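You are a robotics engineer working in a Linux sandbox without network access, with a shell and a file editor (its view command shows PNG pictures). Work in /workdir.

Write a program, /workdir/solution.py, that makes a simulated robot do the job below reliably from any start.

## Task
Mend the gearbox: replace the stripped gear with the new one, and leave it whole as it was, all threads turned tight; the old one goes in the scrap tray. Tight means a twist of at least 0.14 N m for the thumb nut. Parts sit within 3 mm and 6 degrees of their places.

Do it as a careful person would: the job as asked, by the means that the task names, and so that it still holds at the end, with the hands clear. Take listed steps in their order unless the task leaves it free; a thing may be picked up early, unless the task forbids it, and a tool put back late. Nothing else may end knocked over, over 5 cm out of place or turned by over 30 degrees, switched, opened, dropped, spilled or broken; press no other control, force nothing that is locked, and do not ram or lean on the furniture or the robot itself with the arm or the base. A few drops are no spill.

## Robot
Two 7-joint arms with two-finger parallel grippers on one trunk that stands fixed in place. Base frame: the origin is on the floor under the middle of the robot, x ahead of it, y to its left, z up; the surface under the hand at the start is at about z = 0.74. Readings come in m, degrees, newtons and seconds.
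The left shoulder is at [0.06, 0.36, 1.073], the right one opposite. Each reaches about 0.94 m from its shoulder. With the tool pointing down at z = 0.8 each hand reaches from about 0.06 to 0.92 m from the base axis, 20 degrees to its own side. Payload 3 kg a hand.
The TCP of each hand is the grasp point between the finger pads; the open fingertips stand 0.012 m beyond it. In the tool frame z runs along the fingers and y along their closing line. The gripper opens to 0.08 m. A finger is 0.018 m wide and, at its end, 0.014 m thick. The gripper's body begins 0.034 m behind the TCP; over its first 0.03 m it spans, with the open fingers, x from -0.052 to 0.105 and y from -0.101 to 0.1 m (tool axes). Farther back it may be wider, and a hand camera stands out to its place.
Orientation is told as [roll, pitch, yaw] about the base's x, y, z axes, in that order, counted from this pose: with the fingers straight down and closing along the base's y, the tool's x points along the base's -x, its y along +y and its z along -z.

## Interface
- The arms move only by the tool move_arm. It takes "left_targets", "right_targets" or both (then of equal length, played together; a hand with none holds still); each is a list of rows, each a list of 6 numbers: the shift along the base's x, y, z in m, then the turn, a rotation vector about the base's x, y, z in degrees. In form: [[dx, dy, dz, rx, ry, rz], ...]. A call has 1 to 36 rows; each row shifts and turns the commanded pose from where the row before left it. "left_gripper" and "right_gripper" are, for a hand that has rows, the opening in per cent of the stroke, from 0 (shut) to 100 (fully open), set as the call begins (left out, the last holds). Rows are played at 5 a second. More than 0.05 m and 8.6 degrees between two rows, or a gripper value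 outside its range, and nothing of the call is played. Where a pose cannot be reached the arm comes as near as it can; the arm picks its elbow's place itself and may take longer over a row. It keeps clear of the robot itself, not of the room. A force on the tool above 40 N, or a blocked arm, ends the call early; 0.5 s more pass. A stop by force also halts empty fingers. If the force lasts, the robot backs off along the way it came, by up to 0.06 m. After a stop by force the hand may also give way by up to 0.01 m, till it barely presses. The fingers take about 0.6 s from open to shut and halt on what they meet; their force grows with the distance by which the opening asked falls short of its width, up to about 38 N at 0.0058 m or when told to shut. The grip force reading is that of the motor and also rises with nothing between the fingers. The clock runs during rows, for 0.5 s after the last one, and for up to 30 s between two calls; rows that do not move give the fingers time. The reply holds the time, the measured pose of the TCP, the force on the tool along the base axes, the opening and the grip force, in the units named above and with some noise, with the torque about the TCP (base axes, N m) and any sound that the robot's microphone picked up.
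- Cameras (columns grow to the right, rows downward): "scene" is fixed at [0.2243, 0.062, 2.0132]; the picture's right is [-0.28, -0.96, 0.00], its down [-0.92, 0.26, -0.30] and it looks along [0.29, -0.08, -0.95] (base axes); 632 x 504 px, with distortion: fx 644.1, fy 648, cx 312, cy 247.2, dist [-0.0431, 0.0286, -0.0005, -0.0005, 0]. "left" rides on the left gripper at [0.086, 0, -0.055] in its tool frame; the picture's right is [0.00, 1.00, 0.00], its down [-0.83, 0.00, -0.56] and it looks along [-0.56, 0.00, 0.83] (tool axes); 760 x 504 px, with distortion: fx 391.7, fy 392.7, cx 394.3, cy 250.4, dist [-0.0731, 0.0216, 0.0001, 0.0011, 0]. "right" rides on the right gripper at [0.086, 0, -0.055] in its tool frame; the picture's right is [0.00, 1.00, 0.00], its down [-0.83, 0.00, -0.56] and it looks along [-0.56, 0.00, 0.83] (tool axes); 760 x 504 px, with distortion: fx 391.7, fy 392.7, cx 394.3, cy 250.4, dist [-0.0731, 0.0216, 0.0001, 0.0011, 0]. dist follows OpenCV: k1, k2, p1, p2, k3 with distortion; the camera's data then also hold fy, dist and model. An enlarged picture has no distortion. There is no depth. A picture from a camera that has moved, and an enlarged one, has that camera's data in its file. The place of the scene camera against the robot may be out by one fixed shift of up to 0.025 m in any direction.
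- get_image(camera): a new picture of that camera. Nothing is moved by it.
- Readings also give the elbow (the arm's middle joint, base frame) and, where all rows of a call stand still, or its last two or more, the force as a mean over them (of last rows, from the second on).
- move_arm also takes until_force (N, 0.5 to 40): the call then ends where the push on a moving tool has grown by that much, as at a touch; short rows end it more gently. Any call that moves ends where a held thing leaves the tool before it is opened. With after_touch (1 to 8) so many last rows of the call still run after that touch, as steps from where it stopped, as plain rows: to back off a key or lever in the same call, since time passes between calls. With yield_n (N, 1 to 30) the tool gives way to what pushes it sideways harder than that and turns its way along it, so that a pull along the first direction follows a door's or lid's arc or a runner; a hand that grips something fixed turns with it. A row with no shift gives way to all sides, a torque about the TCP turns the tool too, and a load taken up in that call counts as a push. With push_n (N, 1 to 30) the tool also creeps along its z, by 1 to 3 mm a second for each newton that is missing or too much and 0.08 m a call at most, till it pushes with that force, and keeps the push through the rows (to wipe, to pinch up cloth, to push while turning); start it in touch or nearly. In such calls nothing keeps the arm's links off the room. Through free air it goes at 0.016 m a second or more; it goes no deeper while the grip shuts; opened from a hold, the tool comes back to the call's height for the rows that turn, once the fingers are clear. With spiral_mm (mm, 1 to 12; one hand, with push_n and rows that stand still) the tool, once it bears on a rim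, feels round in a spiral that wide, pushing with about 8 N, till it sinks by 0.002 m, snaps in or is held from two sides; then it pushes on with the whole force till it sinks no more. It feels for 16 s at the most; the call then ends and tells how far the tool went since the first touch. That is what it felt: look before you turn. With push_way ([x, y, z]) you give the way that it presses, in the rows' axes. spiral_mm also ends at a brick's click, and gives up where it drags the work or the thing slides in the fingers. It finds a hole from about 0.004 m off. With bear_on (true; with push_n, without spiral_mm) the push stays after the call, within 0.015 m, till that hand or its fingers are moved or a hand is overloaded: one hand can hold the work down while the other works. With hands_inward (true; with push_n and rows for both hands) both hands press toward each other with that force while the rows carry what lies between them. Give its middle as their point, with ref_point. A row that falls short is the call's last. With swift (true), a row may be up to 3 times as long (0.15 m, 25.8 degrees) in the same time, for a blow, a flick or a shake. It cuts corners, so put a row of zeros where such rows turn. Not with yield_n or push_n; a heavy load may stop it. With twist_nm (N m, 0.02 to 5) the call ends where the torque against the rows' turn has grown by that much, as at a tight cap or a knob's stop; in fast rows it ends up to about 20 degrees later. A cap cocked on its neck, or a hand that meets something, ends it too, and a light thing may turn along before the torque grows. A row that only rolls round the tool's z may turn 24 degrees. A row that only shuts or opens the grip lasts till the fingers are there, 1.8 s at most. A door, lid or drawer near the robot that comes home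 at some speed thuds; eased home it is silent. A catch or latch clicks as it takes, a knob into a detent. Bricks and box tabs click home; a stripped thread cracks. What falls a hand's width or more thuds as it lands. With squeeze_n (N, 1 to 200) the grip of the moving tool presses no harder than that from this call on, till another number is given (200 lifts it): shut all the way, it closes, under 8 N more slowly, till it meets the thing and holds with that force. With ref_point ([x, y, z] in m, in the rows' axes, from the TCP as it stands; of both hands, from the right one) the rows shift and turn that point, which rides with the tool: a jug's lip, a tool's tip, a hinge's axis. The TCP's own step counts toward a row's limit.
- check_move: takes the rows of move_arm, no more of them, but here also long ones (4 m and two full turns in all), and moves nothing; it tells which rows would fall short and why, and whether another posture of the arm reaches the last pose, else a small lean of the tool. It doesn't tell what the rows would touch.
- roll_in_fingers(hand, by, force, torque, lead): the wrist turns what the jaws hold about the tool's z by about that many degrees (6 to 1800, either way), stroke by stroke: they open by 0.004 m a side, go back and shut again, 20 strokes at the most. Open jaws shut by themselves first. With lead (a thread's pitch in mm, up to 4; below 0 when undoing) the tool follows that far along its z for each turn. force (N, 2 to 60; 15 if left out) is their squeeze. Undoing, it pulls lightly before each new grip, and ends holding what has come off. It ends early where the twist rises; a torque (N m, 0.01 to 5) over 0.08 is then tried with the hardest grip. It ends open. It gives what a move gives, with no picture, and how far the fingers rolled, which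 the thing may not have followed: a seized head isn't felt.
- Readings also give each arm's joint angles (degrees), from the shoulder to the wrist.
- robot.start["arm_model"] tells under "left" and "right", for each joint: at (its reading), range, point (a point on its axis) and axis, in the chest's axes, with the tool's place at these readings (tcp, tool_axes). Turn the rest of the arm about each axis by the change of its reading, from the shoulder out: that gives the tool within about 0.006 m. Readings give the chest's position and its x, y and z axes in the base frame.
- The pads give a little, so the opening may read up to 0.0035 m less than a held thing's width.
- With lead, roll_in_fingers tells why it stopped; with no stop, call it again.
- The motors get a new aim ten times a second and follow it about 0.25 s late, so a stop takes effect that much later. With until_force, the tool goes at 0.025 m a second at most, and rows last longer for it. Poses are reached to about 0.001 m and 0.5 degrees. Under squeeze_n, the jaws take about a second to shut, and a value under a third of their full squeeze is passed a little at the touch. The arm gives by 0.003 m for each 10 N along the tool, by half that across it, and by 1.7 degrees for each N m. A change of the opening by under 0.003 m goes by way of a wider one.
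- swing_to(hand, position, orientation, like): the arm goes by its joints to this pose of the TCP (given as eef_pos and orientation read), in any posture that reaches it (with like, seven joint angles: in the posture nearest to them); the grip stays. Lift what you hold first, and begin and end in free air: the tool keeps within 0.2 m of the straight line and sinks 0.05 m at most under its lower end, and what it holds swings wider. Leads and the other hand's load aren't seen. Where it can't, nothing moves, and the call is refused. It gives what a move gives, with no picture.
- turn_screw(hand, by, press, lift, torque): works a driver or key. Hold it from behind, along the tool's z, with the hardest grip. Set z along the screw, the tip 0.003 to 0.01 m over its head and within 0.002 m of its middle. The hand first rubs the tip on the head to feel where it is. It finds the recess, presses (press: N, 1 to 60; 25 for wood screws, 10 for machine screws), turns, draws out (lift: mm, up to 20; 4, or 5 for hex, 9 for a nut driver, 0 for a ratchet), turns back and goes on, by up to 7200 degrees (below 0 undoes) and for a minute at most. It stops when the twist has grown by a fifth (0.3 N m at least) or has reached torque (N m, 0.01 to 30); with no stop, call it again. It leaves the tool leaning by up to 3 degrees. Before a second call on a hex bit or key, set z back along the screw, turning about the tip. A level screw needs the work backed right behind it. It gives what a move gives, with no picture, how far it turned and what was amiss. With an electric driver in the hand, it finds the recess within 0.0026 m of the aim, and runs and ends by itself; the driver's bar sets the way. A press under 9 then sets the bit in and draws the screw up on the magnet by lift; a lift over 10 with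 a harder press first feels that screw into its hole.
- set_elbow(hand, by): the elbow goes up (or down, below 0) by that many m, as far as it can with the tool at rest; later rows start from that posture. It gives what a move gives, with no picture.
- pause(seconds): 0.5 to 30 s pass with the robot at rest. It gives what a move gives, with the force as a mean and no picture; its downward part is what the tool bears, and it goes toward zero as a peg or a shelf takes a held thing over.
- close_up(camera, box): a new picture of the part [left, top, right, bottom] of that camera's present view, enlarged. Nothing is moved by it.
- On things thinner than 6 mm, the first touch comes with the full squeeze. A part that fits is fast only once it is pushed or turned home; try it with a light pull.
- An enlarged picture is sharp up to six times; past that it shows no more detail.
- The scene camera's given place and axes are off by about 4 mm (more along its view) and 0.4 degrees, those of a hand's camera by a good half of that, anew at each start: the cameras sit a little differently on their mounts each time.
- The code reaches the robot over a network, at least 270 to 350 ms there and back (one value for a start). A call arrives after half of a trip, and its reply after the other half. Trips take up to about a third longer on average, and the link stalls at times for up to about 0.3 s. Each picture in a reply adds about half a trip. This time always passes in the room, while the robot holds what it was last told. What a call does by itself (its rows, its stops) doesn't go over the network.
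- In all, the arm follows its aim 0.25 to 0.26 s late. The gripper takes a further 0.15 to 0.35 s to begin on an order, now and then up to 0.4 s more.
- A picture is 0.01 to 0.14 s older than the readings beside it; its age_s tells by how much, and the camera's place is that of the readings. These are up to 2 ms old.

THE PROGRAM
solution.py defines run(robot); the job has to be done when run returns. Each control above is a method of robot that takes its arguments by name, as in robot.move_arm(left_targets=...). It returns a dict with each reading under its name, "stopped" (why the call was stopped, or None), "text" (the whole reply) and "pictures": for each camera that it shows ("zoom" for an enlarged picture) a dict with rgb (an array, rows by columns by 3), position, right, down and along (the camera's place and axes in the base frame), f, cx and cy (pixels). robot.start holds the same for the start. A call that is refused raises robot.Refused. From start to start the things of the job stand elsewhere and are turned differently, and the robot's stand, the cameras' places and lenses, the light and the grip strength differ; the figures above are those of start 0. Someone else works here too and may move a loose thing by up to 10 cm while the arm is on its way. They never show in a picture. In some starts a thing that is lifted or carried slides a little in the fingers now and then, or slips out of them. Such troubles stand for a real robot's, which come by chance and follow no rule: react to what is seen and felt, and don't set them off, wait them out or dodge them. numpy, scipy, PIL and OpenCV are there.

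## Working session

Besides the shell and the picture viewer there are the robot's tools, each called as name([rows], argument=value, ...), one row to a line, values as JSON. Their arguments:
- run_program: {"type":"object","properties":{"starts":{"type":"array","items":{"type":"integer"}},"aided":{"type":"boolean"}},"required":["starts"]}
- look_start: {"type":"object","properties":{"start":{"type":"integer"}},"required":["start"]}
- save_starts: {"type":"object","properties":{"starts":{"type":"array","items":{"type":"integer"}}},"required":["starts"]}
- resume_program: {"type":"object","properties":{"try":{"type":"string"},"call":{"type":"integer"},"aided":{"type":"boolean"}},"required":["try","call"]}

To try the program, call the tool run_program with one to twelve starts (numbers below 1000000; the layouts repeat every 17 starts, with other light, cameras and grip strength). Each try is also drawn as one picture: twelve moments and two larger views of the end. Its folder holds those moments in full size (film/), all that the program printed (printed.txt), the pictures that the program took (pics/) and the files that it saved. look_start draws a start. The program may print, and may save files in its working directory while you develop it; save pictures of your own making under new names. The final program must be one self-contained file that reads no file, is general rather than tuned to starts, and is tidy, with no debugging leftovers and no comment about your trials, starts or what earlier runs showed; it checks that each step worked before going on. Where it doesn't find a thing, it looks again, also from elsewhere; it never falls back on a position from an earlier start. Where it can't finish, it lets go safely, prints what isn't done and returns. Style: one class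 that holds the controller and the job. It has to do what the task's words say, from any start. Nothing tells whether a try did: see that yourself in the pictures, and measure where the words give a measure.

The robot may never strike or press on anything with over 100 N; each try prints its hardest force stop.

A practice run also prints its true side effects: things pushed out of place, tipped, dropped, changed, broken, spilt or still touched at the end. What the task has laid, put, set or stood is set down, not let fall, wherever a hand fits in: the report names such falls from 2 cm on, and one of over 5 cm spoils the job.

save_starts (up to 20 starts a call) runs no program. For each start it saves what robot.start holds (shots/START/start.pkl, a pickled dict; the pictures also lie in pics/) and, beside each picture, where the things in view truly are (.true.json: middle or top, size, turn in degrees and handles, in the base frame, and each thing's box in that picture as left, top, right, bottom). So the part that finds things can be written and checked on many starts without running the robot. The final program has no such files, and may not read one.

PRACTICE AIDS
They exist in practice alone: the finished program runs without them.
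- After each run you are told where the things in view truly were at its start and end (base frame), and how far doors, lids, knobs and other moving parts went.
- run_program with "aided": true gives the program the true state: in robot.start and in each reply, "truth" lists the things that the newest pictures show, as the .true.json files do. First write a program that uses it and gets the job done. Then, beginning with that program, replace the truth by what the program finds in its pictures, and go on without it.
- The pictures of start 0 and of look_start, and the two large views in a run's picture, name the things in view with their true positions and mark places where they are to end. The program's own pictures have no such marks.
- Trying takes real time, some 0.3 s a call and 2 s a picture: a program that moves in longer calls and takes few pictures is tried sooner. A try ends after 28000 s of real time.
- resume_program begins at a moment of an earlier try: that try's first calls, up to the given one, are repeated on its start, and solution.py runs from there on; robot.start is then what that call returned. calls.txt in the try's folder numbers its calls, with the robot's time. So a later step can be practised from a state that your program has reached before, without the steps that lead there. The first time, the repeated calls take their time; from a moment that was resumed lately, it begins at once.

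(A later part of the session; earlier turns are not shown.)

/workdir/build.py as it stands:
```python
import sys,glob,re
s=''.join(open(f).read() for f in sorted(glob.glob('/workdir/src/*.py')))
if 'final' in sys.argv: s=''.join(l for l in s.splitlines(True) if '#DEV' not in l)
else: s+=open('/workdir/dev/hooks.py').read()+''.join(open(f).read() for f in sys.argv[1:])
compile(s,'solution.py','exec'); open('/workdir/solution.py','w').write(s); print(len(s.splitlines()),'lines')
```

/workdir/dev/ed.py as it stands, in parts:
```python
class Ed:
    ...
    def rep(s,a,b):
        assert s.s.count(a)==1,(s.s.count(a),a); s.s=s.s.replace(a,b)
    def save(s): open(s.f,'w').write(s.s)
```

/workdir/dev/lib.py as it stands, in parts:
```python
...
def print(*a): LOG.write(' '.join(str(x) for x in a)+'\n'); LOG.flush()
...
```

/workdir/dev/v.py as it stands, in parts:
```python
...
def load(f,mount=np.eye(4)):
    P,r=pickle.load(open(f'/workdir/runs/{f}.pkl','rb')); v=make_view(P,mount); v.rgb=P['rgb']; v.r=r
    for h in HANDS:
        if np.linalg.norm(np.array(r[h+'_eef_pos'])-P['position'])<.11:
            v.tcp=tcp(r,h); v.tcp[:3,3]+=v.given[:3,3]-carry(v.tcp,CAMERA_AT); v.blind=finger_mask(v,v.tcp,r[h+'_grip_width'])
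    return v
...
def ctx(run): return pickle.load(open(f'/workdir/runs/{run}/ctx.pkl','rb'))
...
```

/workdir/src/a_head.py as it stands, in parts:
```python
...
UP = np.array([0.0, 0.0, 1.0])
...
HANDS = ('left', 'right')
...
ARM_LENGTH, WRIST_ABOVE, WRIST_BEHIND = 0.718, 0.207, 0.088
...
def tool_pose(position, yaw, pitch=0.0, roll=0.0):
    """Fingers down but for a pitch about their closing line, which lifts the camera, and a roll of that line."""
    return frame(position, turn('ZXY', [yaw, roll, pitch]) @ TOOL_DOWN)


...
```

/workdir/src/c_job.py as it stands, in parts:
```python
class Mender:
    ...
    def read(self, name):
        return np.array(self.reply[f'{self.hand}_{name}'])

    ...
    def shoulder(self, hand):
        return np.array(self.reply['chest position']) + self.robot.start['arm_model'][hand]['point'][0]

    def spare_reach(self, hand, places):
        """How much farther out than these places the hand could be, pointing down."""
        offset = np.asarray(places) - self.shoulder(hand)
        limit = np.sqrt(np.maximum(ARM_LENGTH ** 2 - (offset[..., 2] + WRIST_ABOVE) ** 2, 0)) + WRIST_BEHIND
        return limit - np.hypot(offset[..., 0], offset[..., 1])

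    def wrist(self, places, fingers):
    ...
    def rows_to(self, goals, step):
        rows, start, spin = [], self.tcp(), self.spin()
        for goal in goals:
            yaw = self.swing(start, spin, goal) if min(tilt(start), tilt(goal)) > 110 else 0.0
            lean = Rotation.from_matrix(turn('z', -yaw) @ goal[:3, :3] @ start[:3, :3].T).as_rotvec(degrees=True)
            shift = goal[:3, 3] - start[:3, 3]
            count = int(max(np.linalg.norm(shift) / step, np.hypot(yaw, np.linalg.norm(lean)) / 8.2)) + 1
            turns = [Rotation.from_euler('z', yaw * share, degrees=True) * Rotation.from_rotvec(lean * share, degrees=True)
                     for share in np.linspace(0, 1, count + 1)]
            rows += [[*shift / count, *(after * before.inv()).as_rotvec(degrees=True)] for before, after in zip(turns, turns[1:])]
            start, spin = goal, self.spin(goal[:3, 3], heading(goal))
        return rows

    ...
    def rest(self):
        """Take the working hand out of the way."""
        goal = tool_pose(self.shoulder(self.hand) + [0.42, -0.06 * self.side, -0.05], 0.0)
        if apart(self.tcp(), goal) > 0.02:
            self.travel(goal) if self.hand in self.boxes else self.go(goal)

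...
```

```bash
cd /workdir; cat dev/hooks.py; cat dev/drop.py dev/seed.py; cat dev/f.py; ls runs/020_start7 | head -20
```

```text
# ---------------------------------------------------------------- development hooks
import pickle, re, time, traceback
np.set_printoptions(precision=2, suppress=True, linewidth=200)
LOG = open('log.txt', 'w')
DEV = Record(n=0, truth={}, robot=None, ctx={}, m=None)


def log(*a):
    LOG.write(' '.join(f'{x:.2f}' if isinstance(x, (float, np.floating)) else str(x) for x in a) + '\n'); LOG.flush()


class Proxy:
    def __init__(s, robot):
        s.r, s.start, s.Refused = robot, robot.start, robot.Refused

    def __getattr__(s, name):
        def call(**k):
            DEV.n += 1
            try:
                r = getattr(s.r, name)(**k)
            except Exception as e:
                log(DEV.n, name, 'REFUSED', e); DEV.n -= 1; raise
            if 'truth' in r and r.get('pictures'):
                T = r['truth']; DEV.truth = T['things'] if isinstance(T, dict) else T
            DEV.last = r
            m = DEV.m
            if name in ('get_image',) or m is None or m.hand not in m.boxes: return r
            h = m.hand; I = np.linalg.inv(m.box)
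            txt = [l for l in r['text'].split('\n') if not l.startswith(('left_', 'right_', 'chest', 'time_s', 'left joints', 'right joints', 'truth', 'stops so', 'stopped'))]
            opt = ' '.join(f'{a.split("_")[-1 if "grip" in a else 0]}={b:.3g}' for a, b in k.items() if isinstance(b, (int, float)))
            log(f"  {DEV.n} {r['time_s']} {h[0]}{len(k.get(h + '_targets', []))} {opt}", np.round(carry(I, r[h + '_eef_pos'] + m.offsets[h]) * 1e3, 1), f"y{r[h + '_orientation'][2]} j{r[h + '_joint angles'][-1]:.0f}",
                f"F{np.round(I[:3, :3] @ r[h + '_contact_force']).astype(int)} T{r[h + '_torque'][2]} w{r[h + '_grip_width'] * 1e3:.1f} g{r[h + '_grip_force']:.0f}", str(r['stopped'] or '').replace('the force on the tool', 'F').replace('stopped in ', '')[:150], *txt)
            return r
        return call


def dev_wrap(robot):
    init = Mender.__init__
    def hooked(self, r):
        init(self, r); DEV.m = self
    Mender.__init__ = hooked
    return Proxy(robot)


def true_of(m, part, near):
    key = {'horn': 'round horn', 'right nut': 'thumb nut', 'left nut': 'thumb nut', 'bridge': 'red bridge', 'sleeve': 'spacer sleeve'}.get(part.name, part.name)
    c = [t for t in DEV.truth if t['name'] == key and 'centre' in t]
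    return min(c, key=lambda t: np.linalg.norm(t['centre'] - near)) if c else None


def dev_look(m, view):
    import sys
    why = [f.name for f in traceback.extract_stack() if f.name in ('calibrate', 'locate', 'locate_tray', 'take_off', 'pick_up', 'thread_on', 'survey', 'dev_held', 'lay', 'find_near', 'rescue', 'turn_over', 'dev_drop')]
    P = DEV.last['pictures'][m.hand]
    cv2.imwrite(f'v{DEV.n:04d}.jpg', P['rgb'][:, :, ::-1], [cv2.IMWRITE_JPEG_QUALITY, 96, cv2.IMWRITE_JPEG_SAMPLING_FACTOR, cv2.IMWRITE_JPEG_SAMPLING_FACTOR_444])
    DEV.ctx[DEV.n] = dict(why=why[-1] if why else '', P={k: v for k, v in P.items() if k != 'rgb'}, mount=m.mounts[m.hand], hand=m.hand, tcp=m.tcp(), width=float(m.read('grip_width')),
                          box=m.boxes.get(m.hand), held=m.held and m.held.name, grasp=None if m.grasp is None else m.grasp.copy(), truth=DEV.truth,
                          parts={p.name: (p.place, p.pose) for p in m.parts}, offset=m.offsets[m.hand].copy(), part=getattr(DEV, 'part', None), tray=m.tray)
    pickle.dump(DEV.ctx, open('ctx.pkl', 'wb'))
    log(f'  {DEV.n} look', why[-1:], 'offset', m.offsets[m.hand] * 1e3)
    if m.held:
        p = m.tcp() @ m.grasp; c = carry(p, UP * m.held.form.height / 2); t = true_of(m, m.held, c)
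        if t: log('    TRUE in hand', m.held.name, m.tcp()[:3, :3].T @ (t['centre'] - c + m.offsets[m.hand]) * 1e3, 'tilt', t['tilt'], 'yaw', round(wrap(t['yaw'] - heading(p))))


def dev_held(m, tag):
    if m.held and tag in DEV_LOOKS:
        keep = m.offsets[m.hand].copy(); log('  #', tag); m.look(); DEV.ctx[DEV.n]['tag'] = tag; m.offsets[m.hand] = keep


def dev_convey(m, poses):
    log('convey', ' '.join(str(np.round(carry(np.linalg.inv(m.box), p[:3, 3]) * 1e3).astype(int)).replace(' ', ',').replace(',,', ',').replace(',,', ',').replace('[,', '[') for p in poses[::4] + poses[-1:]))


def dev_map(m, name):
    pickle.dump((m.map_frame, m.cells, m.bare, m.ground), open('map.pkl', 'wb')); h = m.relief(None, m.cells); im = np.dstack([m.bare * 90, np.clip(h * 2000, 0, 255), (h > 0) * 120]).astype(np.uint8)[::-1]
    cv2.imwrite(f'map_{name}.png', cv2.resize(im, None, fx=3, fy=3, interpolation=cv2.INTER_NEAREST))


def dev_fit(*a): pass


def dev_found(m, part, place, reach, pose, merit):
    c = place if pose is None else carry(pose, UP * part.form.height / 2)
    ns = sorted(DEV.ctx)[-4:]
    ts = [t for n in ns for t in DEV.ctx[n]['truth']]
    DEV.truth, keep = ts, DEV.truth
    t = true_of(m, part, c); DEV.truth = keep
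    DEV.ctx[ns[-1]]['found'] = dict(ns=ns, place=place, reach=reach, pose=pose, merit=merit)
    pickle.dump(DEV.ctx, open('ctx.pkl', 'wb'))
    I = np.linalg.inv(m.box)
    log('FOUND', ns[-1], part.name, 'merit', merit, 'at', carry(I, c) * 1e3, 'tilt', None if pose is None else tilt(pose), '| true', t and carry(I, t['centre']) * 1e3, t and t['tilt'])


def dev_handover(m, goal):
    log('handover miss', (np.linalg.inv(goal) @ m.tcp())[:3, 3] * 1e3)
    m.held = None; keep = m.offsets[m.hand].copy(); m.look(); m.offsets[m.hand] = keep


def dev_end(robot):
    log('cpu', time.process_time())


DEV_LOOKS = ()
_step = Mender.step_toward
def _named(self, part, place):
    DEV.part = part.name
    return _step(self, part, place)
Mender.step_toward = _named

# ---- experiment: let parts fall near the gearbox, and leave the rest to the program
RNG = np.random.default_rng(int(time.time() * 1000) % 100000)
DROPPED = set()
_cv = dev_convey
def dev_convey(m, poses):
    _cv(m, poses)
    part = m.held
    near = [apart(p, m.box @ part.seat) < 0.09 for p in poses]
    key = (part.name, near[0])
    if m.askew or key in DROPPED or not (near[0] or near[-1]) or len(poses) < 8 or RNG.random() > CHANCE: return
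    DROPPED.add(key)
    k = int(RNG.choice(np.flatnonzero(near)))
    m.go(*poses[:k + 1:2], poses[k], step=0.03)
    m.held = None
    at = carry(np.linalg.inv(m.box), m.tcp()[:3, 3]) * 1e3
    m.move(m.rows_to(poses[k + 1:k + 7:2] or [poses[k]], 0.03), float(m.read('grip_width')) + 4 * MM)
    part.pose, part.place = m.tcp() @ m.grasp, 'lost'
    log('DROP', part.name, at)
    raise RuntimeError('let fall')
CHANCE = 0.5

# ---- experiment: seed the free fit with the true middle, to practise the handling and to collect pictures
def find_fallen(views, form, places, others, could_lie):
    m = DEV.m; part = [p for p in m.parts if p.name == DEV.part][0]
    key = {'horn': 'round horn', 'right nut': 'thumb nut', 'left nut': 'thumb nut', 'bridge': 'red bridge', 'sleeve': 'spacer sleeve'}.get(part.name, part.name)
    ts = [t for n in sorted(DEV.ctx)[-4:] for t in DEV.ctx[n]['truth'] if t['name'] == key and 'centre' in t]
    ts = [t for t in ts if not any(f is form and np.linalg.norm(at[:3, 3] - t['centre']) < 0.015 for f, at in others)]
    if not ts: return None, 0.0
    t = ts[0]; c = np.array(t['centre'])
    if form is BRIDGE:
        axes = [a for s in (-20, -10, 0, 10, 20) for a in attitudes(form, turn('ZY', [t['yaw'], s])[:, 0])]
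    else:
        axes = attitudes(form, None)
    tl = min(t['tilt'], 180 - t['tilt']) if form.reversible else t['tilt']
    axes = [a for a in axes if abs(tilt(a) - tl) < 12]
    best, most = None, -1e9
    for mid_axes in [axes]:
        middle = c - (UP * (form.height / 2) - form.middle) * np.cos(np.radians(tl))
        for pose, support in fit_freely(views, form, middle, mid_axes, others if form is BRIDGE else ()):
            score = (support - 0.4).sum() - 20 * np.linalg.norm(carry(pose, UP * form.height / 2) - c) / MM - 3 * abs(tilt(pose) - tl)
            if score > most: best, most = pose, score
    return best, 0.9
_ask = Mender.ask
def ask(self, *a, **k):
    if DEV.n > 1400 and not getattr(DEV, 'capped', 0): DEV.capped = 1; raise LookupError('dev cap')
    return _ask(self, *a, **k)
Mender.ask = ask
exec(open('/workdir/dev/v.py').read())
exec(''.join(l for l in open('/workdir/src/c_job.py') if '#DEV' not in l))
import os
def mender(run,c):
    m=Mender(Record(start={})); m.hand=c['hand']; m.boxes={c['hand']:c['box']}; m.tray=c.get('tray')
    for p in m.parts: p.place,p.pose=c['parts'][p.name]
    f=f'/workdir/runs/{run}/map.pkl'
    if os.path.exists(f): m.map_frame,m.cells,m.bare,m.ground=pickle.load(open(f,'rb'))
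    else: m.map_frame=m.box; m.ground=np.zeros(MAP_SIZE)
    return m
def offline(run,C,ns,name,place,reach):
    m=mender(run,C[ns[-1]]); part=[p for p in m.parts if p.name==name][0]
    views=iter([cview(run,n,C[n]) for n in ns]); V=[]
    m.use=lambda h:None; m.best_hand=lambda p:(0,0); m.tcp=lambda:np.eye(4); m.spin=lambda *a:1.
    def look_at(*a):
        v=next(views,None)
        if v is not None: V.append(v)
        return v
    m.look_at=look_at
    global find_fallen
    ff=find_fallen
    find_fallen=lambda vs,*a: ff([v for v in vs if v is not None],*a)
    FITS.clear()
    try: pose,merit=m.find_near(part,place,reach,0)
    finally: find_fallen=ff
    return m,part,V,pose,merit
calls.txt
ctx.pkl
film
film.png
log.txt
map.pkl
map_survey.png
pics
printed.txt
solution.py
v0004.jpg
v0007.jpg
v0011.jpg
v0014.jpg
v0017.jpg
v0021.jpg
v0025.jpg
v0028.jpg
v0031.jpg
v0034.jpg
```

```bash
cd /workdir; grep -v '^  [0-9]\|^steady\|^convey\|TRUE in' runs/020_start7/log.txt | cut -c1-220 | tail -150
```

```text
plan new gear [240   0   0   0   0] lift 0.00 width 16.50 down [0. 0. 1.] left 0.00
locate new gear 0 0.01 0.47 [-0.96 -0.86]
roomiest new gear 0.62 0.62 lean 0.00 spin 30.80
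plan new gear [240   0   0   0   0] lift 0.00 width 16.50 down [0. 0. 1.] left 0.00
refine new gear 0.54 [ 0.65 -0.38]
DROP new gear [ 28.27 -64.9   63.  ]
TROUBLE let fall
== new gear lost -> seat
FOUND 368 new gear merit 0.90 at [  45.48 -101.98    9.33] tilt 177.73 | true [  46.92 -102.57    8.8 ] 180
FOUND 380 new gear merit 0.90 at [  45.92 -102.39    9.95] tilt 178.29 | true [  46.92 -102.57    8.8 ] 180
== new gear astray -> seat
roomiest new gear 63.14 63.14 lean 0.00 spin 25.33
plan new gear [300   0   0   0   0] lift 0.00 width 46.20 down [ 0.02  0.02 -1.  ] left 151.06
handover miss [-1.09  0.03  0.68]
roomiest new gear 52.22 52.22 lean 0.00 spin 0.85
lay new gear -1.95
== new gear lost -> seat
FOUND 416 new gear merit 0.90 at [  88.02 -119.7    10.6 ] tilt 0.94 | true [  87.54 -119.71    9.75] 0
== new gear table -> seat
roomiest new gear 0.08 0.08 lean 0.00 spin 4.12
plan new gear [250   0   0   0   0] lift 0.00 width 16.50 down [0. 0. 1.] left 0.00
locate new gear 0 0.01 0.49 [-0.04 -0.86]
roomiest new gear 0.09 0.09 lean 0.00 spin 4.71
plan new gear [250   0   0   0   0] lift 0.00 width 16.50 down [0. 0. 1.] left 0.00
refine new gear 0.48 [0.92 1.66]
slide new gear -0.50
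thread_on new gear 0 0.00 [0.46 0.1 ]
press_home new gear -0.40
== sleeve table -> seat
roomiest sleeve 0.96 0.96 lean 0.00 spin 48.00
plan sleeve [310   0   0   0   0] lift 0.00 width 11.60 down [0. 0. 1.] left 0.00
locate sleeve 0 0.01 0.65 [-0.96 -0.73]
roomiest sleeve 0.84 0.84 lean 0.00 spin 41.84
plan sleeve [310   0   0   0   0] lift 0.00 width 11.60 down [0. 0. 1.] left 0.00
refine sleeve 0.71 [ 0.39 -0.37]
DROP sleeve [-31.45   0.05  99.9 ]
TROUBLE let fall
== sleeve lost -> seat
FOUND 464 sleeve merit 0.90 at [-33.71  -0.68  57.63] tilt 3.36 | true [-33.46  -0.25  56.75] 0
== sleeve pin -> seat
slide sleeve 1.00
thread_on sleeve 0 0.30 [0.92 0.07]
press_home sleeve 0.60
== blue gear table -> seat
roomiest blue gear 1.08 1.08 lean 0.00 spin 54.04
plan blue gear [320   0   0   0   0] lift 0.00 width 16.50 down [0. 0. 1.] left 0.00
locate blue gear 0 0.01 0.56 [-0.42 -1.12]
roomiest blue gear 0.99 0.99 lean 0.00 spin 49.68
plan blue gear [320   0   0   0   0] lift 0.00 width 16.50 down [0. 0. 1.] left 0.00
refine blue gear 0.54 [-1.19  0.13]
slide blue gear 0.00
thread_on blue gear 0 26.65 [0.82 0.02]
thread_on blue gear 1 0.35 [0.72 0.32]
press_home blue gear 1.65
== output gear table -> seat
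roomiest output gear 76.81 67.08 lean 14.00 spin 36.37
plan output gear [ 10   0 -14   0   0] lift 0.00 width 16.70 down [ 0.24 -0.    0.97] left 0.00
locate output gear 0 0.01 0.58 [-0.93 -1.28]
roomiest output gear 74.36 73.57 lean 30.00 spin 100.98
plan output gear [180   0  30   0   0] lift 9.29 width 46.20 down [-0.5   0.    0.87] left 0.00
roomiest output gear 38.53 38.53 lean 30.00 spin 0.31
lay output gear 0.10
== output gear lost -> seat
FOUND 536 output gear merit 0.90 at [ 92.58 -97.8   17.06] tilt 2.56 | true [ 93.1  -98.14  17.8 ] 0
== output gear table -> seat
roomiest output gear 0.40 0.40 lean 0.00 spin 19.82
plan output gear [100   0   0   0   0] lift 0.00 width 16.70 down [0. 0. 1.] left 0.00
locate output gear 0 0.01 0.47 [-0.97 -0.32]
roomiest output gear 0.04 0.04 lean 0.00 spin 1.75
plan output gear [100   0   0   0   0] lift 0.00 width 16.70 down [0. 0. 1.] left 0.00
refine output gear 0.48 [-0.18 -0.14]
slide output gear -1.25
thread_on output gear 0 0.90 [-0.15  0.33]
press_home output gear -0.45
== bridge table -> seat
roomiest bridge 0.30 0.30 lean 0.00 spin 14.94
plan bridge [180   0   0   0   0] lift 0.00 width 29.80 down [0. 0. 1.] left 0.00
locate bridge 0 0.01 0.90 [-0.07  0.54]
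roomiest bridge 0.26 0.26 lean 0.00 spin 12.91
plan bridge [180   0   0   0   0] lift 0.00 width 29.80 down [0. 0. 1.] left 0.00
refine bridge 0.78 [ 0.43 -0.54]
DROP bridge [12.52 65.86 70.25]
TROUBLE let fall
== bridge lost -> seat
FOUND 581 bridge merit 0.90 at [-0.66 61.3   5.55] tilt 2.21 | true [ 0.17 61.12  5.8 ] 0
FOUND 593 bridge merit 0.90 at [-0.62 61.52  5.64] tilt 0.77 | true [ 0.17 61.12  5.8 ] 0
== bridge table -> seat
roomiest bridge 1385.83 244.40 lean 31.05 spin 15.78
plan bridge [170  14 -28   3  45] lift 18.69 width 31.38 down [ 0.46 -0.24  0.86] left 0.00
locate bridge 0 0.01 0.88 [0.26 0.08]
roomiest bridge 1343.38 244.55 lean 31.05 spin 23.64
plan bridge [170  14 -28   3  45] lift 18.69 width 31.38 down [ 0.46 -0.24  0.86] left 0.00
TROUBLE the hand met something on its way down
== bridge lost -> seat
FOUND 615 bridge merit 0.90 at [-0.62 61.5   5.74] tilt 0.36 | true [ 0.17 61.12  5.8 ] 0
== bridge table -> seat
roomiest bridge 1423.07 324.25 lean 31.05 spin 28.65
plan bridge [170  14 -28   3  45] lift 18.69 width 31.38 down [ 0.46 -0.24  0.86] left 0.00
locate bridge 0 0.01 0.85 [ 0.09 -0.19]
roomiest bridge 1422.79 324.06 lean 31.05 spin 23.61
plan bridge [170  14 -28   3  45] lift 18.69 width 31.38 down [ 0.46 -0.24  0.86] left 0.00
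TROUBLE the hand met something on its way down
== bridge lost -> seat
FOUND 637 bridge merit 0.90 at [-0.63 61.67  5.68] tilt 0.74 | true [ 0.17 61.12  5.8 ] 0
== bridge table -> seat
roomiest bridge 1502.96 404.14 lean 31.05 spin 28.64
plan bridge [170  14 -28   3  45] lift 18.69 width 31.38 down [ 0.46 -0.24  0.86] left 0.00
locate bridge 0 0.01 0.87 [-0.05 -0.  ]
roomiest bridge 1502.82 404.00 lean 31.05 spin 22.68
plan bridge [170  14 -28   3  45] lift 18.69 width 31.38 down [ 0.46 -0.24  0.86] left 0.00
TROUBLE the hand met something on its way down
== bridge lost -> seat
FOUND 659 bridge merit 0.90 at [-0.7  61.58  5.83] tilt 0.77 | true [ 0.17 61.12  5.8 ] 0
== bridge table -> seat
roomiest bridge 1544.39 333.15 lean 31.05 spin 32.04
plan bridge [170  14 -28   3   0] lift 18.69 width 31.38 down [ 0.46 -0.24  0.86] left 0.00
locate bridge 0 0.01 0.85 [ 0.17 -0.14]
roomiest bridge 1582.65 483.83 lean 31.05 spin 22.79
plan bridge [170  14 -28   3  45] lift 18.69 width 31.38 down [ 0.46 -0.24  0.86] left 0.00
TROUBLE the hand met something on its way down
== bridge lost -> seat
FOUND 681 bridge merit 0.90 at [-0.58 61.32  5.68] tilt 1.90 | true [ 0.17 61.12  5.8 ] 0
== bridge table -> seat
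roomiest bridge 1472.78 365.94 lean 31.05 spin 31.97
plan bridge [170  14 -28   3   0] lift 18.69 width 31.38 down [ 0.46 -0.24  0.86] left 0.00
locate bridge 0 0.01 0.84 [ 0.78 -0.24]
roomiest bridge 1600.70 425.96 lean 20.41 spin 18.70
plan bridge [180 -14  15   3 -45] lift 13.00 width 31.82 down [-0.25  0.24  0.94] left 0.00
TROUBLE the hand met something on its way down
== bridge lost -> seat
FOUND 701 bridge merit 0.90 at [-0.55 61.42  5.73] tilt 1.52 | true [ 0.17 61.12  5.8 ] 0
== bridge table -> seat
roomiest bridge 1504.31 367.40 lean 31.05 spin 31.18
plan bridge [170  14 -28   3   0] lift 18.69 width 31.38 down [ 0.46 -0.24  0.86] left 0.00
locate bridge 0 0.01 0.88 [ 0.65 -0.16]
roomiest bridge 1609.00 367.23 lean 31.05 spin 25.40
plan bridge [170  14 -28   3   0] lift 18.69 width 31.38 down [ 0.46 -0.24  0.86] left 0.00
TROUBLE the hand met something on its way down
== bridge lost -> seat
FOUND 722 bridge merit 0.90 at [-0.58 61.45  5.69] tilt 1.18 | true [ 0.17 61.12  5.8 ] 0
== bridge table -> seat
roomiest bridge 1633.27 446.36 lean 31.05 spin 30.95
plan bridge [170  14 -28   3   0] lift 18.69 width 31.38 down [ 0.46 -0.24  0.86] left 0.00
locate bridge 0 0.01 0.88 [ 0.38 -0.  ]
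roomiest bridge 1695.58 596.75 lean 31.05 spin 21.47
plan bridge [170  14 -28   3  45] lift 18.69 width 31.38 down [ 0.46 -0.24  0.86] left 0.00
TROUBLE the hand met something on its way down
== bridge lost -> seat
FOUND 742 bridge merit 0.90 at [-0.64 61.61  5.65] tilt 0.95 | true [ 0.17 61.12  5.8 ] 0
cpu 139.03
```

```bash
cd /workdir; cat runs/020_start3/printed.txt | tail -20; grep -n 'REFUSED' runs/020_start3/log.txt; grep -v '^steady\|^convey\|TRUE in' runs/020_start3/log.txt | cut -c1-200 | tail -45
```

```text
let fall; trying again
let fall; trying again
let fall; trying again
the hand met something on its way down; trying again
the fingers did not close on the blue gear; trying again
the hand met something on its way down; trying again
the hand met something on its way down; trying again
let fall; trying again
the hand met something on its way down; trying again
the hand met something on its way down; trying again
the hand met something on its way down; trying again
the hand met something on its way down; trying again
the hand met something on its way down; trying again
the hand met something on its way down; trying again
Stopped: row 1 steps farther than a row can; nothing moved. Not done: sleeve to the table, stripped gear to the tray, new gear to the seat, sleeve to the seat, blue gear to the seat, output gear to the seat, bridge to the seat, left nut to the seat, right nut to the seat, horn to the seat
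969:743 move_arm REFUSED row 1 steps farther than a row can; nothing moved
== sleeve lost -> table
  712 1622.2 l9 gripper=100 [ -16.7 -132.   138.6] y139.3 j-170 F[-1  0 -1] T-0.01 w80.1 g0 
  713 1623.6 l0 seconds=0.5 [ -16.8 -132.1  138.8] y139.6 j-169 F[ 0 -1  0] T0.0 w80.1 g0 
  714 look ['find_near'] offset [-0.49 -0.06 -1.3 ]
  715 1627.2 l11 gripper=100 [ -50.  -140.6  140.9] y-135.6 j-94 F[0 0 0] T0.01 w80.1 g0 
  716 1628.6 l0 seconds=0.5 [ -50.2 -140.4  140.8] y-135.9 j-94 F[ 0  0 -1] T0.0 w80.1 g0 
  717 look ['find_near'] offset [-0.56 -0.42 -1.35]
  718 1632.4 l12 gripper=100 [ -43.8 -175.1  138.8] y-45.3 j-11 F[1 1 0] T0.01 w80.1 g0 
  719 1633.8 l0 seconds=0.5 [ -43.8 -175.1  138.7] y-45.5 j-11 F[ 0 -1 -1] T-0.02 w80.1 g0 
  720 look ['find_near'] offset [ 0.18 -0.58 -1.45]
  721 1637.5 l11 gripper=100 [  -9.2 -168.4  140.3] y39.6 j71 F[ 0 -1  1] T-0.02 w80.1 g0 
  722 1638.9 l0 seconds=0.5 [  -9.5 -168.3  140.4] y39.4 j70 F[-1  1  0] T-0.04 w80.1 g0 
  723 look ['find_near'] offset [ 0.26 -0.03 -1.45]
FOUND 723 sleeve merit 0.90 at [ -25.7  -158.84    7.82] tilt 90.90 | true [ -26.   -157.43    9.98] 90
== sleeve astray -> table
roomiest sleeve 279.35 248.71 lean 31.48 spin 8.98
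plan sleeve [220  28  15   0   0] lift 15.59 width 12.00 down [0.66 0.58 0.48] left 27.12
  724 1648.4 l16 gripper=32.5 [ -19.  -165.7  139.9] y-76.7 j-4 F[-1  0  1] T0.03 w25.6 g0 
  725 1653.5 l21 until=4 [ -19.7 -165.7   39.1] y-76.5 j8 F[-1  0  0] T-0.01 w25.6 g0 
  726 1654.6 l1  [ -18.3 -164.4   39.1] y-76.5 j8 F[ 0 -1  0] T0.01 w25.6 g0 
  727 1656.3 l6 until=4 [ -19.5 -163.5   35.3] y-76.4 j8 F[0 0 0] T0.0 w25.6 g0 row 4 (left hand): F changed by as much as was asked; the commanded pose now lies on the row's line, as far along as the
TROUBLE the hand met something on its way down
  728 1657.7 l1 gripper=44.5 [ -20.2 -164.3   35.3] y-76.5 j8 F[ 0  1 -1] T0.0 w35.6 g0 
  729 1659.7 l5  [ -19.7 -164.7  139.4] y-76.5 j-3 F[0 1 0] T0.01 w35.6 g0 
  730 1661.5 l4  [ -19.7 -163.1  140.2] y-79.6 j-41 F[1 0 1] T0.01 w35.6 g0 
== sleeve lost -> table
  731 1665.5 l16 gripper=100 [ -11.3 -169.4  139.1] y47.5 j76 F[0 0 0] T0.0 w80.1 g0 
  732 1666.9 l0 seconds=0.5 [ -10.9 -169.4  139.3] y47.2 j76 F[1 0 0] T0.01 w80.1 g0 
  733 look ['find_near'] offset [ 0.16 -0.17 -1.15]
  734 1670.5 l11 gripper=100 [ -42.8 -179.1  140.8] y-37.5 j-5 F[0 0 2] T-0.01 w80.1 g0 
  735 1672.1 l0 seconds=0.5 [ -42.7 -179.1  140.5] y-37.3 j-5 F[1 0 0] T0.0 w80.1 g0 
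  736 look ['find_near'] offset [ 0.47 -0.73 -0.85]
  737 1675.9 l12 gripper=100 [ -54.3 -144.6  139.8] y-128.1 j-89 F[ 0 -1  0] T0.0 w80.1 g0 
  738 1677.3 l0 seconds=0.5 [ -54.4 -144.8  139.7] y-127.8 j-89 F[ 0  1 -1] T0.02 w80.1 g0 
  739 look ['find_near'] offset [-0.08 -0.61 -1.15]
  740 1680.9 l11 gripper=100 [ -23.4 -134.   140.6] y147.0 j-164 F[0 0 0] T0.04 w80.1 g0 
  741 1682.3 l0 seconds=0.5 [ -23.6 -133.9  140.5] y147.3 j-164 F[-1  0  0] T-0.02 w80.1 g0 
  742 look ['find_near'] offset [-0.1   0.03 -1.35]
FOUND 742 sleeve merit 0.90 at [ -25.82 -156.9     8.88] tilt 91.47 | true [ -26.22 -156.46    9.98] 90
== sleeve astray -> table
roomiest sleeve 308.38 291.94 lean 40.12 spin 20.36
plan sleeve [ 0 28 30  3  0] lift 18.65 width 12.00 down [-0.84 -0.03 -0.54] left 29.37
743 move_arm REFUSED row 1 steps farther than a row can; nothing moved
  743 1693.9 l26  [-296.8 -368.4  282.8] y0.2 j-23 F[-1  0  0] T-0.01 w80.1 g0 
cpu 141.74
```

```bash
cd /workdir; grep -v '^steady\|^convey\|TRUE in' runs/020_start11/log.txt | cut -c1-200 | sed -n '/DROP horn/,$p' | head -90
```

```text
DROP horn [ 33.24   0.11 116.75]
TROUBLE let fall
  45 86.6 r1 gripper=59.6 [ 35.3 -51.  117. ] y88.1 j-32 F[0 0 1] T0.01 w47.4 g0 
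  46 87.6 r1  [ 35.9 -50.5 140.5] y88.0 j-33 F[0 0 1] T0.01 w47.4 g0 
== horn lost -> table
  47 91.5 r15 gripper=100 [ 27.1 -75.4 140. ] y-30.3 j77 F[0 0 1] T0.02 w80.0 g0 
  48 92.8 r0 seconds=0.5 [ 26.8 -75.4 139.5] y-30.1 j77 F[0 1 1] T0.0 w80.0 g0 
  49 look ['find_near'] offset [-0.93 -0.27 -0.6 ]
  50 96.4 r11 gripper=100 [ 57.  -60.4 140.7] y55.2 j-3 F[ 1 -1  0] T0.01 w80.0 g0 
  51 97.7 r0 seconds=0.5 [ 57.3 -60.6 140.6] y54.9 j-3 F[ 0 -1  1] T0.01 w80.0 g0 
  52 look ['find_near'] offset [-0.71  0.4  -0.9 ]
  53 101.3 r11 gripper=100 [ 45.1 -27.7 139.6] y145.2 j-89 F[ 0 -1  0] T-0.02 w80.0 g0 
  54 102.6 r0 seconds=0.5 [ 45.1 -27.7 139.7] y144.9 j-89 F[ 0 -1  0] T0.01 w80.0 g0 
  55 look ['find_near'] offset [-1.69  0.23 -0.75]
  56 106.2 r11 gripper=100 [ 13.  -40.3 140.8] y-129.7 j-168 F[0 1 0] T-0.05 w80.0 g0 
  57 107.5 r0 seconds=0.5 [ 13.1 -39.9 140.6] y-130.0 j-168 F[-1 -1  0] T-0.04 w80.0 g0 
  58 look ['find_near'] offset [-1.13 -0.2  -1.  ]
FOUND 58 horn merit 0.90 at [ 109.55  390.04 -717.12] tilt 90.45 | true [ 116.22  386.06 -722.8 ] 90
  59 113.5 r9 gripper=100 [187.9 192.8 198.9] y-145.1 j-186 F[0 0 0] T-0.02 w80.0 g0 
  60 114.8 r0 seconds=0.5 [187.7 192.6 199. ] y-145.1 j-186 F[ 0 -1 -1] T0.05 w80.0 g0 
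  61 look ['find_near'] offset [-1.7  -0.17 -0.8 ]
  62 118.4 r11 gripper=100 [231.4 212.4 201.3] y129.7 j-106 F[0 0 0] T0.02 w80.0 g0 
  63 119.8 r0 seconds=0.5 [231.2 212.4 200.8] y129.9 j-106 F[0 0 0] T0.0 w80.0 g0 
  64 look ['find_near'] offset [-1.54  0.41 -0.6 ]
  65 123.3 r11 gripper=100 [216.2 204.7 200.1] y39.4 j-18 F[0 0 0] T0.01 w80.0 g0 
  66 124.7 r0 seconds=0.5 [216.5 205.  200. ] y39.7 j-18 F[0 0 0] T0.02 w80.0 g0 
  67 look ['find_near'] offset [-0.88  0.24 -0.65]
  68 128.3 r11 gripper=100 [169.6 183.2 199.3] y-45.6 j68 F[-1  0  0] T0.01 w80.0 g0 
  69 129.6 r0 seconds=0.5 [169.7 183.2 199.5] y-45.4 j68 F[ 0 -1  0] T0.01 w80.0 g0 
  70 look ['find_near'] offset [-1.08 -0.07 -0.85]
  71 133.0 r10 gripper=100 [  -1.6 -114.4  259.7] y-43.0 j95 F[0 0 0] T0.0 w80.0 g0 
  72 134.3 r0 seconds=0.5 [  -1.8 -114.6  259.7] y-42.9 j95 F[0 0 0] T-0.04 w80.0 g0 
  73 look ['find_near'] offset [-0.33 -0.14 -0.7 ]
  74 137.9 r11 gripper=100 [ 95.2 -92.6 260.7] y42.5 j5 F[ 0  0 -1] T-0.02 w80.0 g0 
  75 139.3 r0 seconds=0.5 [ 95.  -92.7 260.6] y42.2 j6 F[1 0 0] T0.0 w80.0 g0 
  76 look ['find_near'] offset [-0.9  0.2 -0.7]
  77 143.1 r11 gripper=100 [ 78.    8.8 259.3] y132.2 j-83 F[0 0 0] T0.0 w80.0 g0 
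  78 144.4 r0 seconds=0.5 [ 78.    8.8 259.4] y132.1 j-83 F[0 0 0] T0.0 w80.0 g0 
  79 look ['find_near'] offset [-1.11  0.32 -0.95]
  80 148.0 r11 gripper=100 [-20.7  -3.8 259.7] y-142.8 j-162 F[0 1 0] T0.03 w80.0 g0 
  81 149.3 r0 seconds=0.5 [-20.8  -4.2 260.2] y-143.0 j-162 F[0 0 1] T-0.03 w80.0 g0 
  82 look ['find_near'] offset [-1.1 -0.4 -0.7]
FOUND 82 horn merit 0.90 at [ 116.    382.71 -726.95] tilt 91.96 | true [ 116.22  386.06 -722.8 ] 90
  83 154.8 r9 gripper=100 [192.2 193.6 199.7] y-152.4 j-178 F[-1  0  0] T0.0 w80.0 g0 
  84 156.1 r0 seconds=0.5 [192.4 193.7 199.8] y-152.4 j-178 F[0 0 1] T0.02 w80.0 g0 
  85 look ['find_near'] offset [-1.41 -0.24 -0.8 ]
  86 159.7 r11 gripper=100 [235.9 213.1 200.3] y122.4 j-98 F[ 0 -2 -1] T0.02 w80.0 g0 
  87 161.1 r0 seconds=0.5 [236.3 213.4 200.2] y122.6 j-98 F[-1  1  0] T0.03 w80.0 g0 
  88 look ['find_near'] offset [-1.14  0.31 -0.8 ]
  89 164.9 r12 gripper=100 [214.  204.7 200.3] y31.9 j-8 F[2 0 0] T0.0 w80.0 g0 
  90 166.2 r0 seconds=0.5 [213.5 204.5 200.3] y32.2 j-9 F[-1  0  0] T0.01 w80.0 g0 
  91 look ['find_near'] offset [-1.01  0.18 -0.85]
  92 169.8 r11 gripper=100 [170.  182.6 199.8] y-53.0 j77 F[ 0 -1  0] T0.0 w80.0 g0 
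  93 171.1 r0 seconds=0.5 [170.1 182.7 200.1] y-52.8 j77 F[-1  0  0] T-0.03 w80.0 g0 
  94 look ['find_near'] offset [-0.86 -0.23 -0.65]
  95 175.2 r13  [499.1 -87.1 282.5] y0.2 j-21 F[-1  0  0] T0.0 w80.0 g0 
  96 178.3 l11 gripper=100 [-117.8   16.3  219. ] y81.6 j111 F[0 1 0] T-0.03 w79.9 g0 
  97 179.6 l0 seconds=0.5 [-117.4   16.2  219.3] y81.3 j111 F[0 0 0] T-0.01 w79.9 g0 
  98 look ['find_near'] offset [-0.01  0.96 -1.5 ]
  99 183.2 l11 gripper=100 [-164.9  -42.4  220.7] y-4.1 j27 F[0 0 0] T-0.01 w79.9 g0 
  100 184.6 l0 seconds=0.5 [-164.7  -42.4  220.6] y-3.9 j27 F[0 0 0] T0.02 w79.9 g0 
  101 look ['find_near'] offset [ 0.31  0.76 -1.7 ]
  102 188.2 l11 gripper=100 [-230.3    5.7  221.4] y-94.0 j-63 F[1 0 0] T0.01 w79.9 g0 
  103 189.5 l0 seconds=0.5 [-230.6    5.6  221.1] y-93.7 j-62 F[-1 -1  0] T-0.02 w79.9 g0 
  104 look ['find_near'] offset [-0.05  0.17 -1.9 ]
  105 193.1 l11 gripper=100 [-187.8   68.2  219.1] y-179.1 j-145 F[ 0 -1  1] T0.02 w79.9 g0 
  106 194.4 l0 seconds=0.5 [-187.6   68.4  219. ] y-178.9 j-145 F[0 0 0] T0.0 w79.9 g0 
  107 look ['find_near'] offset [-0.29  0.55 -1.75]
FOUND 107 horn merit 0.90 at [ 111.97  385.99 -723.56] tilt 92.59 | true [ 117.36  384.5  -721.  ] 90
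  108 202.8 l22  [-319.8 -270.   285.6] y0.0 j14 F[ 0  1 -1] T0.0 w79.9 g0 
  109 206.2 r13 gripper=100 [168.2 179.9 202.5] y-85.2 j110 F[0 0 0] T0.01 w80.0 g0 
  110 207.2 r1 gripper=100 [165.6 181.1 199.4] y-84.7 j109 F[ 0  1 -1] T-0.01 w80.0 g0 
  111 208.6 r0 seconds=0.5 [165.7 181.3 199.4] y-84.8 j109 F[ 0 -1  0] T0.0 w80.0 g0 
  112 look ['find_near'] offset [-1.11 -0.44 -0.5 ]
  113 212.2 r11 gripper=100 [191.3 196.1 198.7] y0.2 j25 F[0 0 1] T0.01 w80.0 g0 
  114 213.6 r0 seconds=0.5 [191.  196.3 199.3] y0.0 j25 F[1 0 0] T-0.02 w80.0 g0 
  115 look ['find_near'] offset [-0.8 -0.1 -0.6]
  116 217.4 r11 gripper=100 [235.3 212.9 200.1] y89.9 j-66 F[ 1  0 -1] T-0.03 w80.0 g0 
  117 218.7 r0 seconds=0.5 [234.9 212.7 199.9] y89.9 j-66 F[1 0 0] T0.01 w80.0 g0 
  118 look ['find_near'] offset [-1.05  0.2  -0.75]
  119 222.3 r11 gripper=100 [210.4 202.5 199.7] y175.2 j-148 F[0 0 0] T-0.02 w80.0 g0 
  120 223.7 r0 seconds=0.5 [210.5 202.6 199.9] y174.9 j-147 F[-1 -1  1] T-0.02 w80.0 g0 
  121 look ['find_near'] offset [-1.72  0.05 -0.6 ]
  122 228.3 r16 gripper=100 [-176.3 -182.8  219.1] y-116.8 j-173 F[10  8 -1] T0.33 w80.0 g0 
  123 229.3 r1 gripper=100 [-177.2 -187.2  220. ] y-116.4 j-173 F[13 10 -2] T0.37 w80.0 g0 
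  124 230.7 r0 seconds=0.5 [-177.8 -187.8  220.2] y-116.2 j-173 F[10  7 -1] T0.38 w80.0 g0 
  125 look ['find_near'] offset [-1.13 -0.51 -0.63]
  126 232.9 r11 gripper=100 [-168.3 -188.4  222.6] y-131.8 j-155 F[0 0 0] T-0.02 w80.0 g0 row 4 (right hand): F passed its limit at 40 N (the readings are from after the stop); the commanded pose is n
TROUBLE the right hand did not arrive (stopped in row 4 (right hand): the force on the tool passed its limit at 40 N (the readings are from after the stop); the commanded pose is now the measured one)
  127 233.9 r1 gripper=100 [-167.3 -187.   222.7] y-132.3 j-154 F[0 0 0] T0.02 w80.0 g0 
```

```bash
cd /workdir; cat dev/mont.py; cat dev/v.py | head -60; python - <<'E'
import pickle,numpy as np
from types import SimpleNamespace as Record
C=pickle.load(open('runs/020_start11/ctx.pkl','rb'))
np.set_printoptions(precision=3,suppress=True)
c=C[125];print(c['tcp'],c['box'])
for t in c['truth']: print(t['name'],t.get('centre'),t.get('top'),t.get('size'))
E
```

```text
import sys,cv2,numpy as np,glob,os
# usage: mont.py run cols scale names...
run=sys.argv[1]
if run=='last': run=sorted(glob.glob('/workdir/runs/*'))[-1]
cols=int(sys.argv[2]); sc=float(sys.argv[3])
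fs=[]
for n in sys.argv[4:]:
    fs+=sorted(glob.glob(os.path.join(run,n if n.endswith(('.png','.jpg')) else n+'.png')))
ims=[]
for f in fs:
    im=cv2.imread(f); k=min(760/im.shape[1],504/im.shape[0])*sc
    im=cv2.resize(im,None,fx=k,fy=k,interpolation=cv2.INTER_AREA)
    c=np.zeros((int(504*sc)+1,int(760*sc)+1,3),np.uint8); c[:im.shape[0],:im.shape[1]]=im
    cv2.putText(c,os.path.basename(f)[:-4],(4,16),0,0.55,(0,255,255),2); ims.append(c)
while len(ims)%cols: ims.append(ims[0]*0)
cv2.imwrite('/workdir/pics/m.png',np.vstack([np.hstack(ims[i:i+cols]) for i in range(0,len(ims),cols)]))
import sys,pickle,glob,json,time
exec(''.join(open(f).read() for f in sorted(glob.glob('/workdir/src/[ab]_*.py'))))
np.set_printoptions(precision=2,suppress=True,linewidth=170)
def load(f,mount=np.eye(4)):
    P,r=pickle.load(open(f'/workdir/runs/{f}.pkl','rb')); v=make_view(P,mount); v.rgb=P['rgb']; v.r=r
    for h in HANDS:
        if np.linalg.norm(np.array(r[h+'_eef_pos'])-P['position'])<.11:
            v.tcp=tcp(r,h); v.tcp[:3,3]+=v.given[:3,3]-carry(v.tcp,CAMERA_AT); v.blind=finger_mask(v,v.tcp,r[h+'_grip_width'])
    return v
def tcp(r,h): return frame(r[h+'_eef_pos'],Rotation.from_euler('xyz',r[h+'_orientation'],degrees=True).as_matrix()@TOOL_DOWN)
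def small(x): return frame(np.array(x[:3])*1e-3,Rotation.from_rotvec(x[3:6],degrees=True).as_matrix())
def truebox(i):
    for c in ['scene','left','right']:
        for t in json.load(open(f'/workdir/shots/{i%17}/pics/000_{c}.true.json'))['things']:
            if t['name']=='red bridge': return frame(t['centre'][:2]+[.74],turn('z',-102.6))
def draw(v,form,pose,size=300,others=(),label='',span=None):
    c=project(v,carry(pose,[0,0,form.height/2])); s=pixels_per_metre(v,pose[:3,3])*(span or (form.radius*1.25+.006 if form.block is None else .115))
    k=size/2/s; A=np.array([[k,0,size/2-k*c[0]],[0,k,size/2-k*c[1]]])
    im=cv2.warpAffine(np.ascontiguousarray(v.rgb[:,:,::-1]),A,(size,size),flags=cv2.INTER_CUBIC)
    im=np.clip(im*(110/max(im.mean(),30)),0,255).astype(np.uint8)
    p,_,_=outline(v,form,pose,others)
    for q in project(v,carry(pose,p))@A[:,:2].T+A[:,2]: cv2.circle(im,(int(q[0]*16),int(q[1]*16)),18,(0,255,0) if form.colour!='green' else (255,0,255),-1,cv2.LINE_AA,4)
    cv2.putText(im,label,(3,14),0,.42,(0,255,255),1); return im
def sheet(ims,cols,name='m'):
    ims=list(ims)
    while len(ims)%cols: ims.append(ims[0]*0)
    cv2.imwrite(f'/workdir/pics/{name}.png',np.vstack([np.hstack(ims[i:i+cols]) for i in range(0,len(ims),cols)]))
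NAMES={'horn': 'round horn', 'right nut': 'thumb nut', 'left nut': 'thumb nut', 'bridge': 'red bridge', 'sleeve': 'spacer sleeve'}
FORM={p[0]:p[1] for p in PARTS}
def ctx(run): return pickle.load(open(f'/workdir/runs/{run}/ctx.pkl','rb'))
def cview(run,n,c):
    P=dict(c['P']); P['rgb']=cv2.imread(f'/workdir/runs/{run}/v{n:04d}.jpg')[:,:,::-1].copy()
    v=make_view(P,c['mount']); v.rgb=P['rgb']; v.blind=finger_mask(v,c['tcp'],c['width']); return v
def ctrue(c,name,near):
    T=[t for t in c['truth'] if t['name']==NAMES.get(name,name) and 'centre' in t]
    return min(T,key=lambda t:np.linalg.norm(np.array(t['centre'])-near)) if T else None
FITS=[]
def dev_fit(form,middle,pose,support,colour,ok): FITS.append((middle,pose,support,colour,ok))
[[ 0.441  0.897 -0.01   0.529]
 [ 0.897 -0.441  0.023  0.263]
 [ 0.016 -0.019 -1.     0.96 ]
 [ 0.     0.     0.     1.   ]] [[-0.217  0.976  0.     0.673]
 [-0.976 -0.217  0.     0.049]
 [ 0.     0.     1.     0.74 ]
 [ 0.     0.     0.     1.   ]]
new gear [0.599, -0.136, 0.749] None [0.048, 0.048, 0.018]
blue gear [0.675, 0.049, 0.792] None [0.048, 0.048, 0.021]
output gear [0.667, 0.017, 0.81] None [0.048, 0.048, 0.036]
red bridge [0.675, 0.049, 0.81] None [0.208, 0.03, 0.012]
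thumb nut [0.695, 0.139, 0.822] None [0.022, 0.021, 0.012]
thumb nut [0.655, -0.04, 0.822] None [0.022, 0.021, 0.012]
round horn [1.025, -0.148, 0.017] None [0.034, 0.034, 0.013]
stripped gear [0.682, 0.082, 0.781] None [0.048, 0.048, 0.018]
scrap tray None [0.629, 0.211, 0.744] [0.1, 0.076]
scrap tray [0.629, 0.211, 0.751] None [0.11, 0.085, 0.022]
motor driver module [0.62, 0.455, 0.76] None [0.021, 0.016, 0.023]
red fuse [0.68, 0.442, 0.758] None [0.019, 0.006, 0.02]
radio module [0.631, 0.508, 0.761] None [0.03, 0.017, 0.025]
terminal plug [0.643, 0.561, 0.759] None [0.023, 0.013, 0.02]
regulator module [0.692, 0.494, 0.76] None [0.023, 0.018, 0.022]
terminal plug [0.704, 0.547, 0.759] None [0.023, 0.013, 0.02]
```

View /workdir/runs/020_start11/v0125.jpg

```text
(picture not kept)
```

```bash
cd /workdir; python - <<'E'
import json,glob,numpy as np
for i in range(17):
    T={}
    for f in glob.glob(f'shots/{i}/pics/*.true.json'):
        for t in json.load(open(f))['things']:
            if 'centre' in t and len(t['size'])==3: T[t['name']]=t
    tall=[(n,np.round(t['centre'],2).tolist(),t['size']) for n,t in T.items() if t['centre'][2]+t['size'][2]/2>0.86]
    print(i,np.round(T['red bridge']['centre'],2),round(T['red bridge']['yaw']),tall)
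E
python dev/mont.py shots 4 0.5 '0/pics/000_scene' '3/pics/000_scene' '5/pics/000_scene' '6/pics/000_scene' '9/pics/000_scene' '10/pics/000_scene' '12/pics/000_scene' '15/pics/000_scene'
```

```text
0 [ 0.68 -0.    0.81] -103 []
1 [ 0.68 -0.1   0.81] -103 []
2 [ 0.72 -0.05  0.81] -103 []
3 [0.78 0.05 0.81] -103 []
4 [ 0.72 -0.05  0.81] -103 []
5 [ 0.62 -0.1   0.81] -103 []
6 [0.78 0.05 0.81] -103 []
7 [ 0.62 -0.1   0.81] -103 []
8 [0.68 0.05 0.81] -103 []
9 [ 0.78 -0.    0.81] -103 []
10 [ 0.72 -0.1   0.81] -103 []
11 [0.68 0.05 0.81] -103 []
12 [ 0.68 -0.1   0.81] -103 []
13 [ 0.72 -0.    0.81] -103 []
14 [ 0.72 -0.    0.81] -103 []
15 [ 0.72 -0.05  0.81] -103 []
16 [ 0.72 -0.    0.81] -103 []
```

View /workdir/pics/m.png

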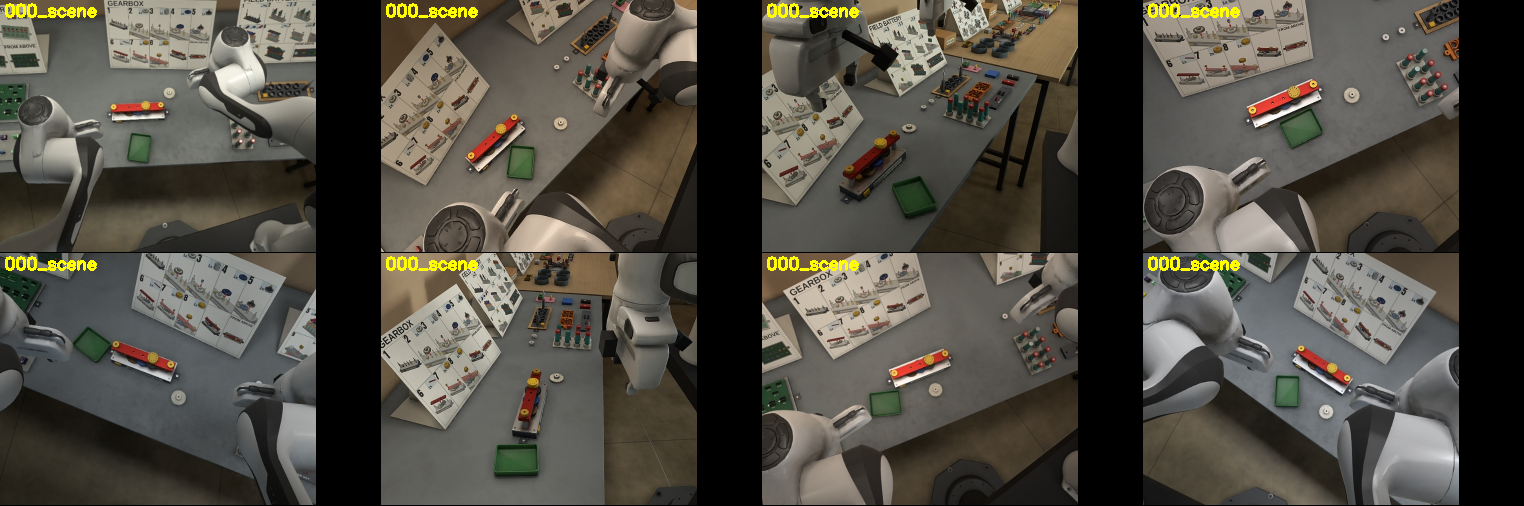

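```bash
cd /workdir; cat dev/ed.py; python - <<'E'
exec(open('/workdir/dev/ed.py').read())
e=Ed('c')
e.rep("""    def spare_reach(self, hand, places):
        \"\"\"How much farther out than these places the hand could be, pointing down.\"\"\"
        offset = np.asarray(places) - self.shoulder(hand)
        limit = np.sqrt(np.maximum(ARM_LENGTH ** 2 - (offset[..., 2] + WRIST_ABOVE) ** 2, 0)) + WRIST_BEHIND
        return limit - np.hypot(offset[..., 0], offset[..., 1])
""","""    def resting_place(self, hand):
        return self.shoulder(hand) + [0.36, -0.18 if hand == 'right' else 0.18, -0.05]

    def spare_reach(self, hand, places):
        \"\"\"How much farther out than these places the hand could be, pointing down and clear of the other hand.\"\"\"
        offset, other = places - self.shoulder(hand), places - self.resting_place(HANDS[hand == 'left'])
        limit = np.sqrt(np.maximum(ARM_LENGTH ** 2 - (offset[..., 2] + WRIST_ABOVE) ** 2, 0)) + WRIST_BEHIND
        return np.minimum(limit - np.hypot(offset[..., 0], offset[..., 1]), np.hypot(other[..., 0], other[..., 1]) - 0.26)
""")
e.rep("goal = tool_pose(self.shoulder(self.hand) + [0.42, -0.06 * self.side, -0.05], 0.0)","goal = tool_pose(self.resting_place(self.hand), 0.0)")
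e.rep("np.hypot(yaw, np.linalg.norm(lean)) / 8.2)","np.linalg.norm(lean + yaw * UP) / 8.2)")
e.save()
E
python build.py
```

```text
class Ed:
    def __init__(s,f): s.f='/workdir/src/'+{'a':'a_head.py','b':'b_vision.py','c':'c_job.py'}[f]; s.s=open(s.f).read()
    def swap(s,first,nxt,new):
        a=s.s.index(first); b=s.s.index(nxt,a+1); s.s=s.s[:a]+new+s.s[b:]
    def rep(s,a,b):
        assert s.s.count(a)==1,(s.s.count(a),a); s.s=s.s.replace(a,b)
    def save(s): open(s.f,'w').write(s.s)
1765 lines
```

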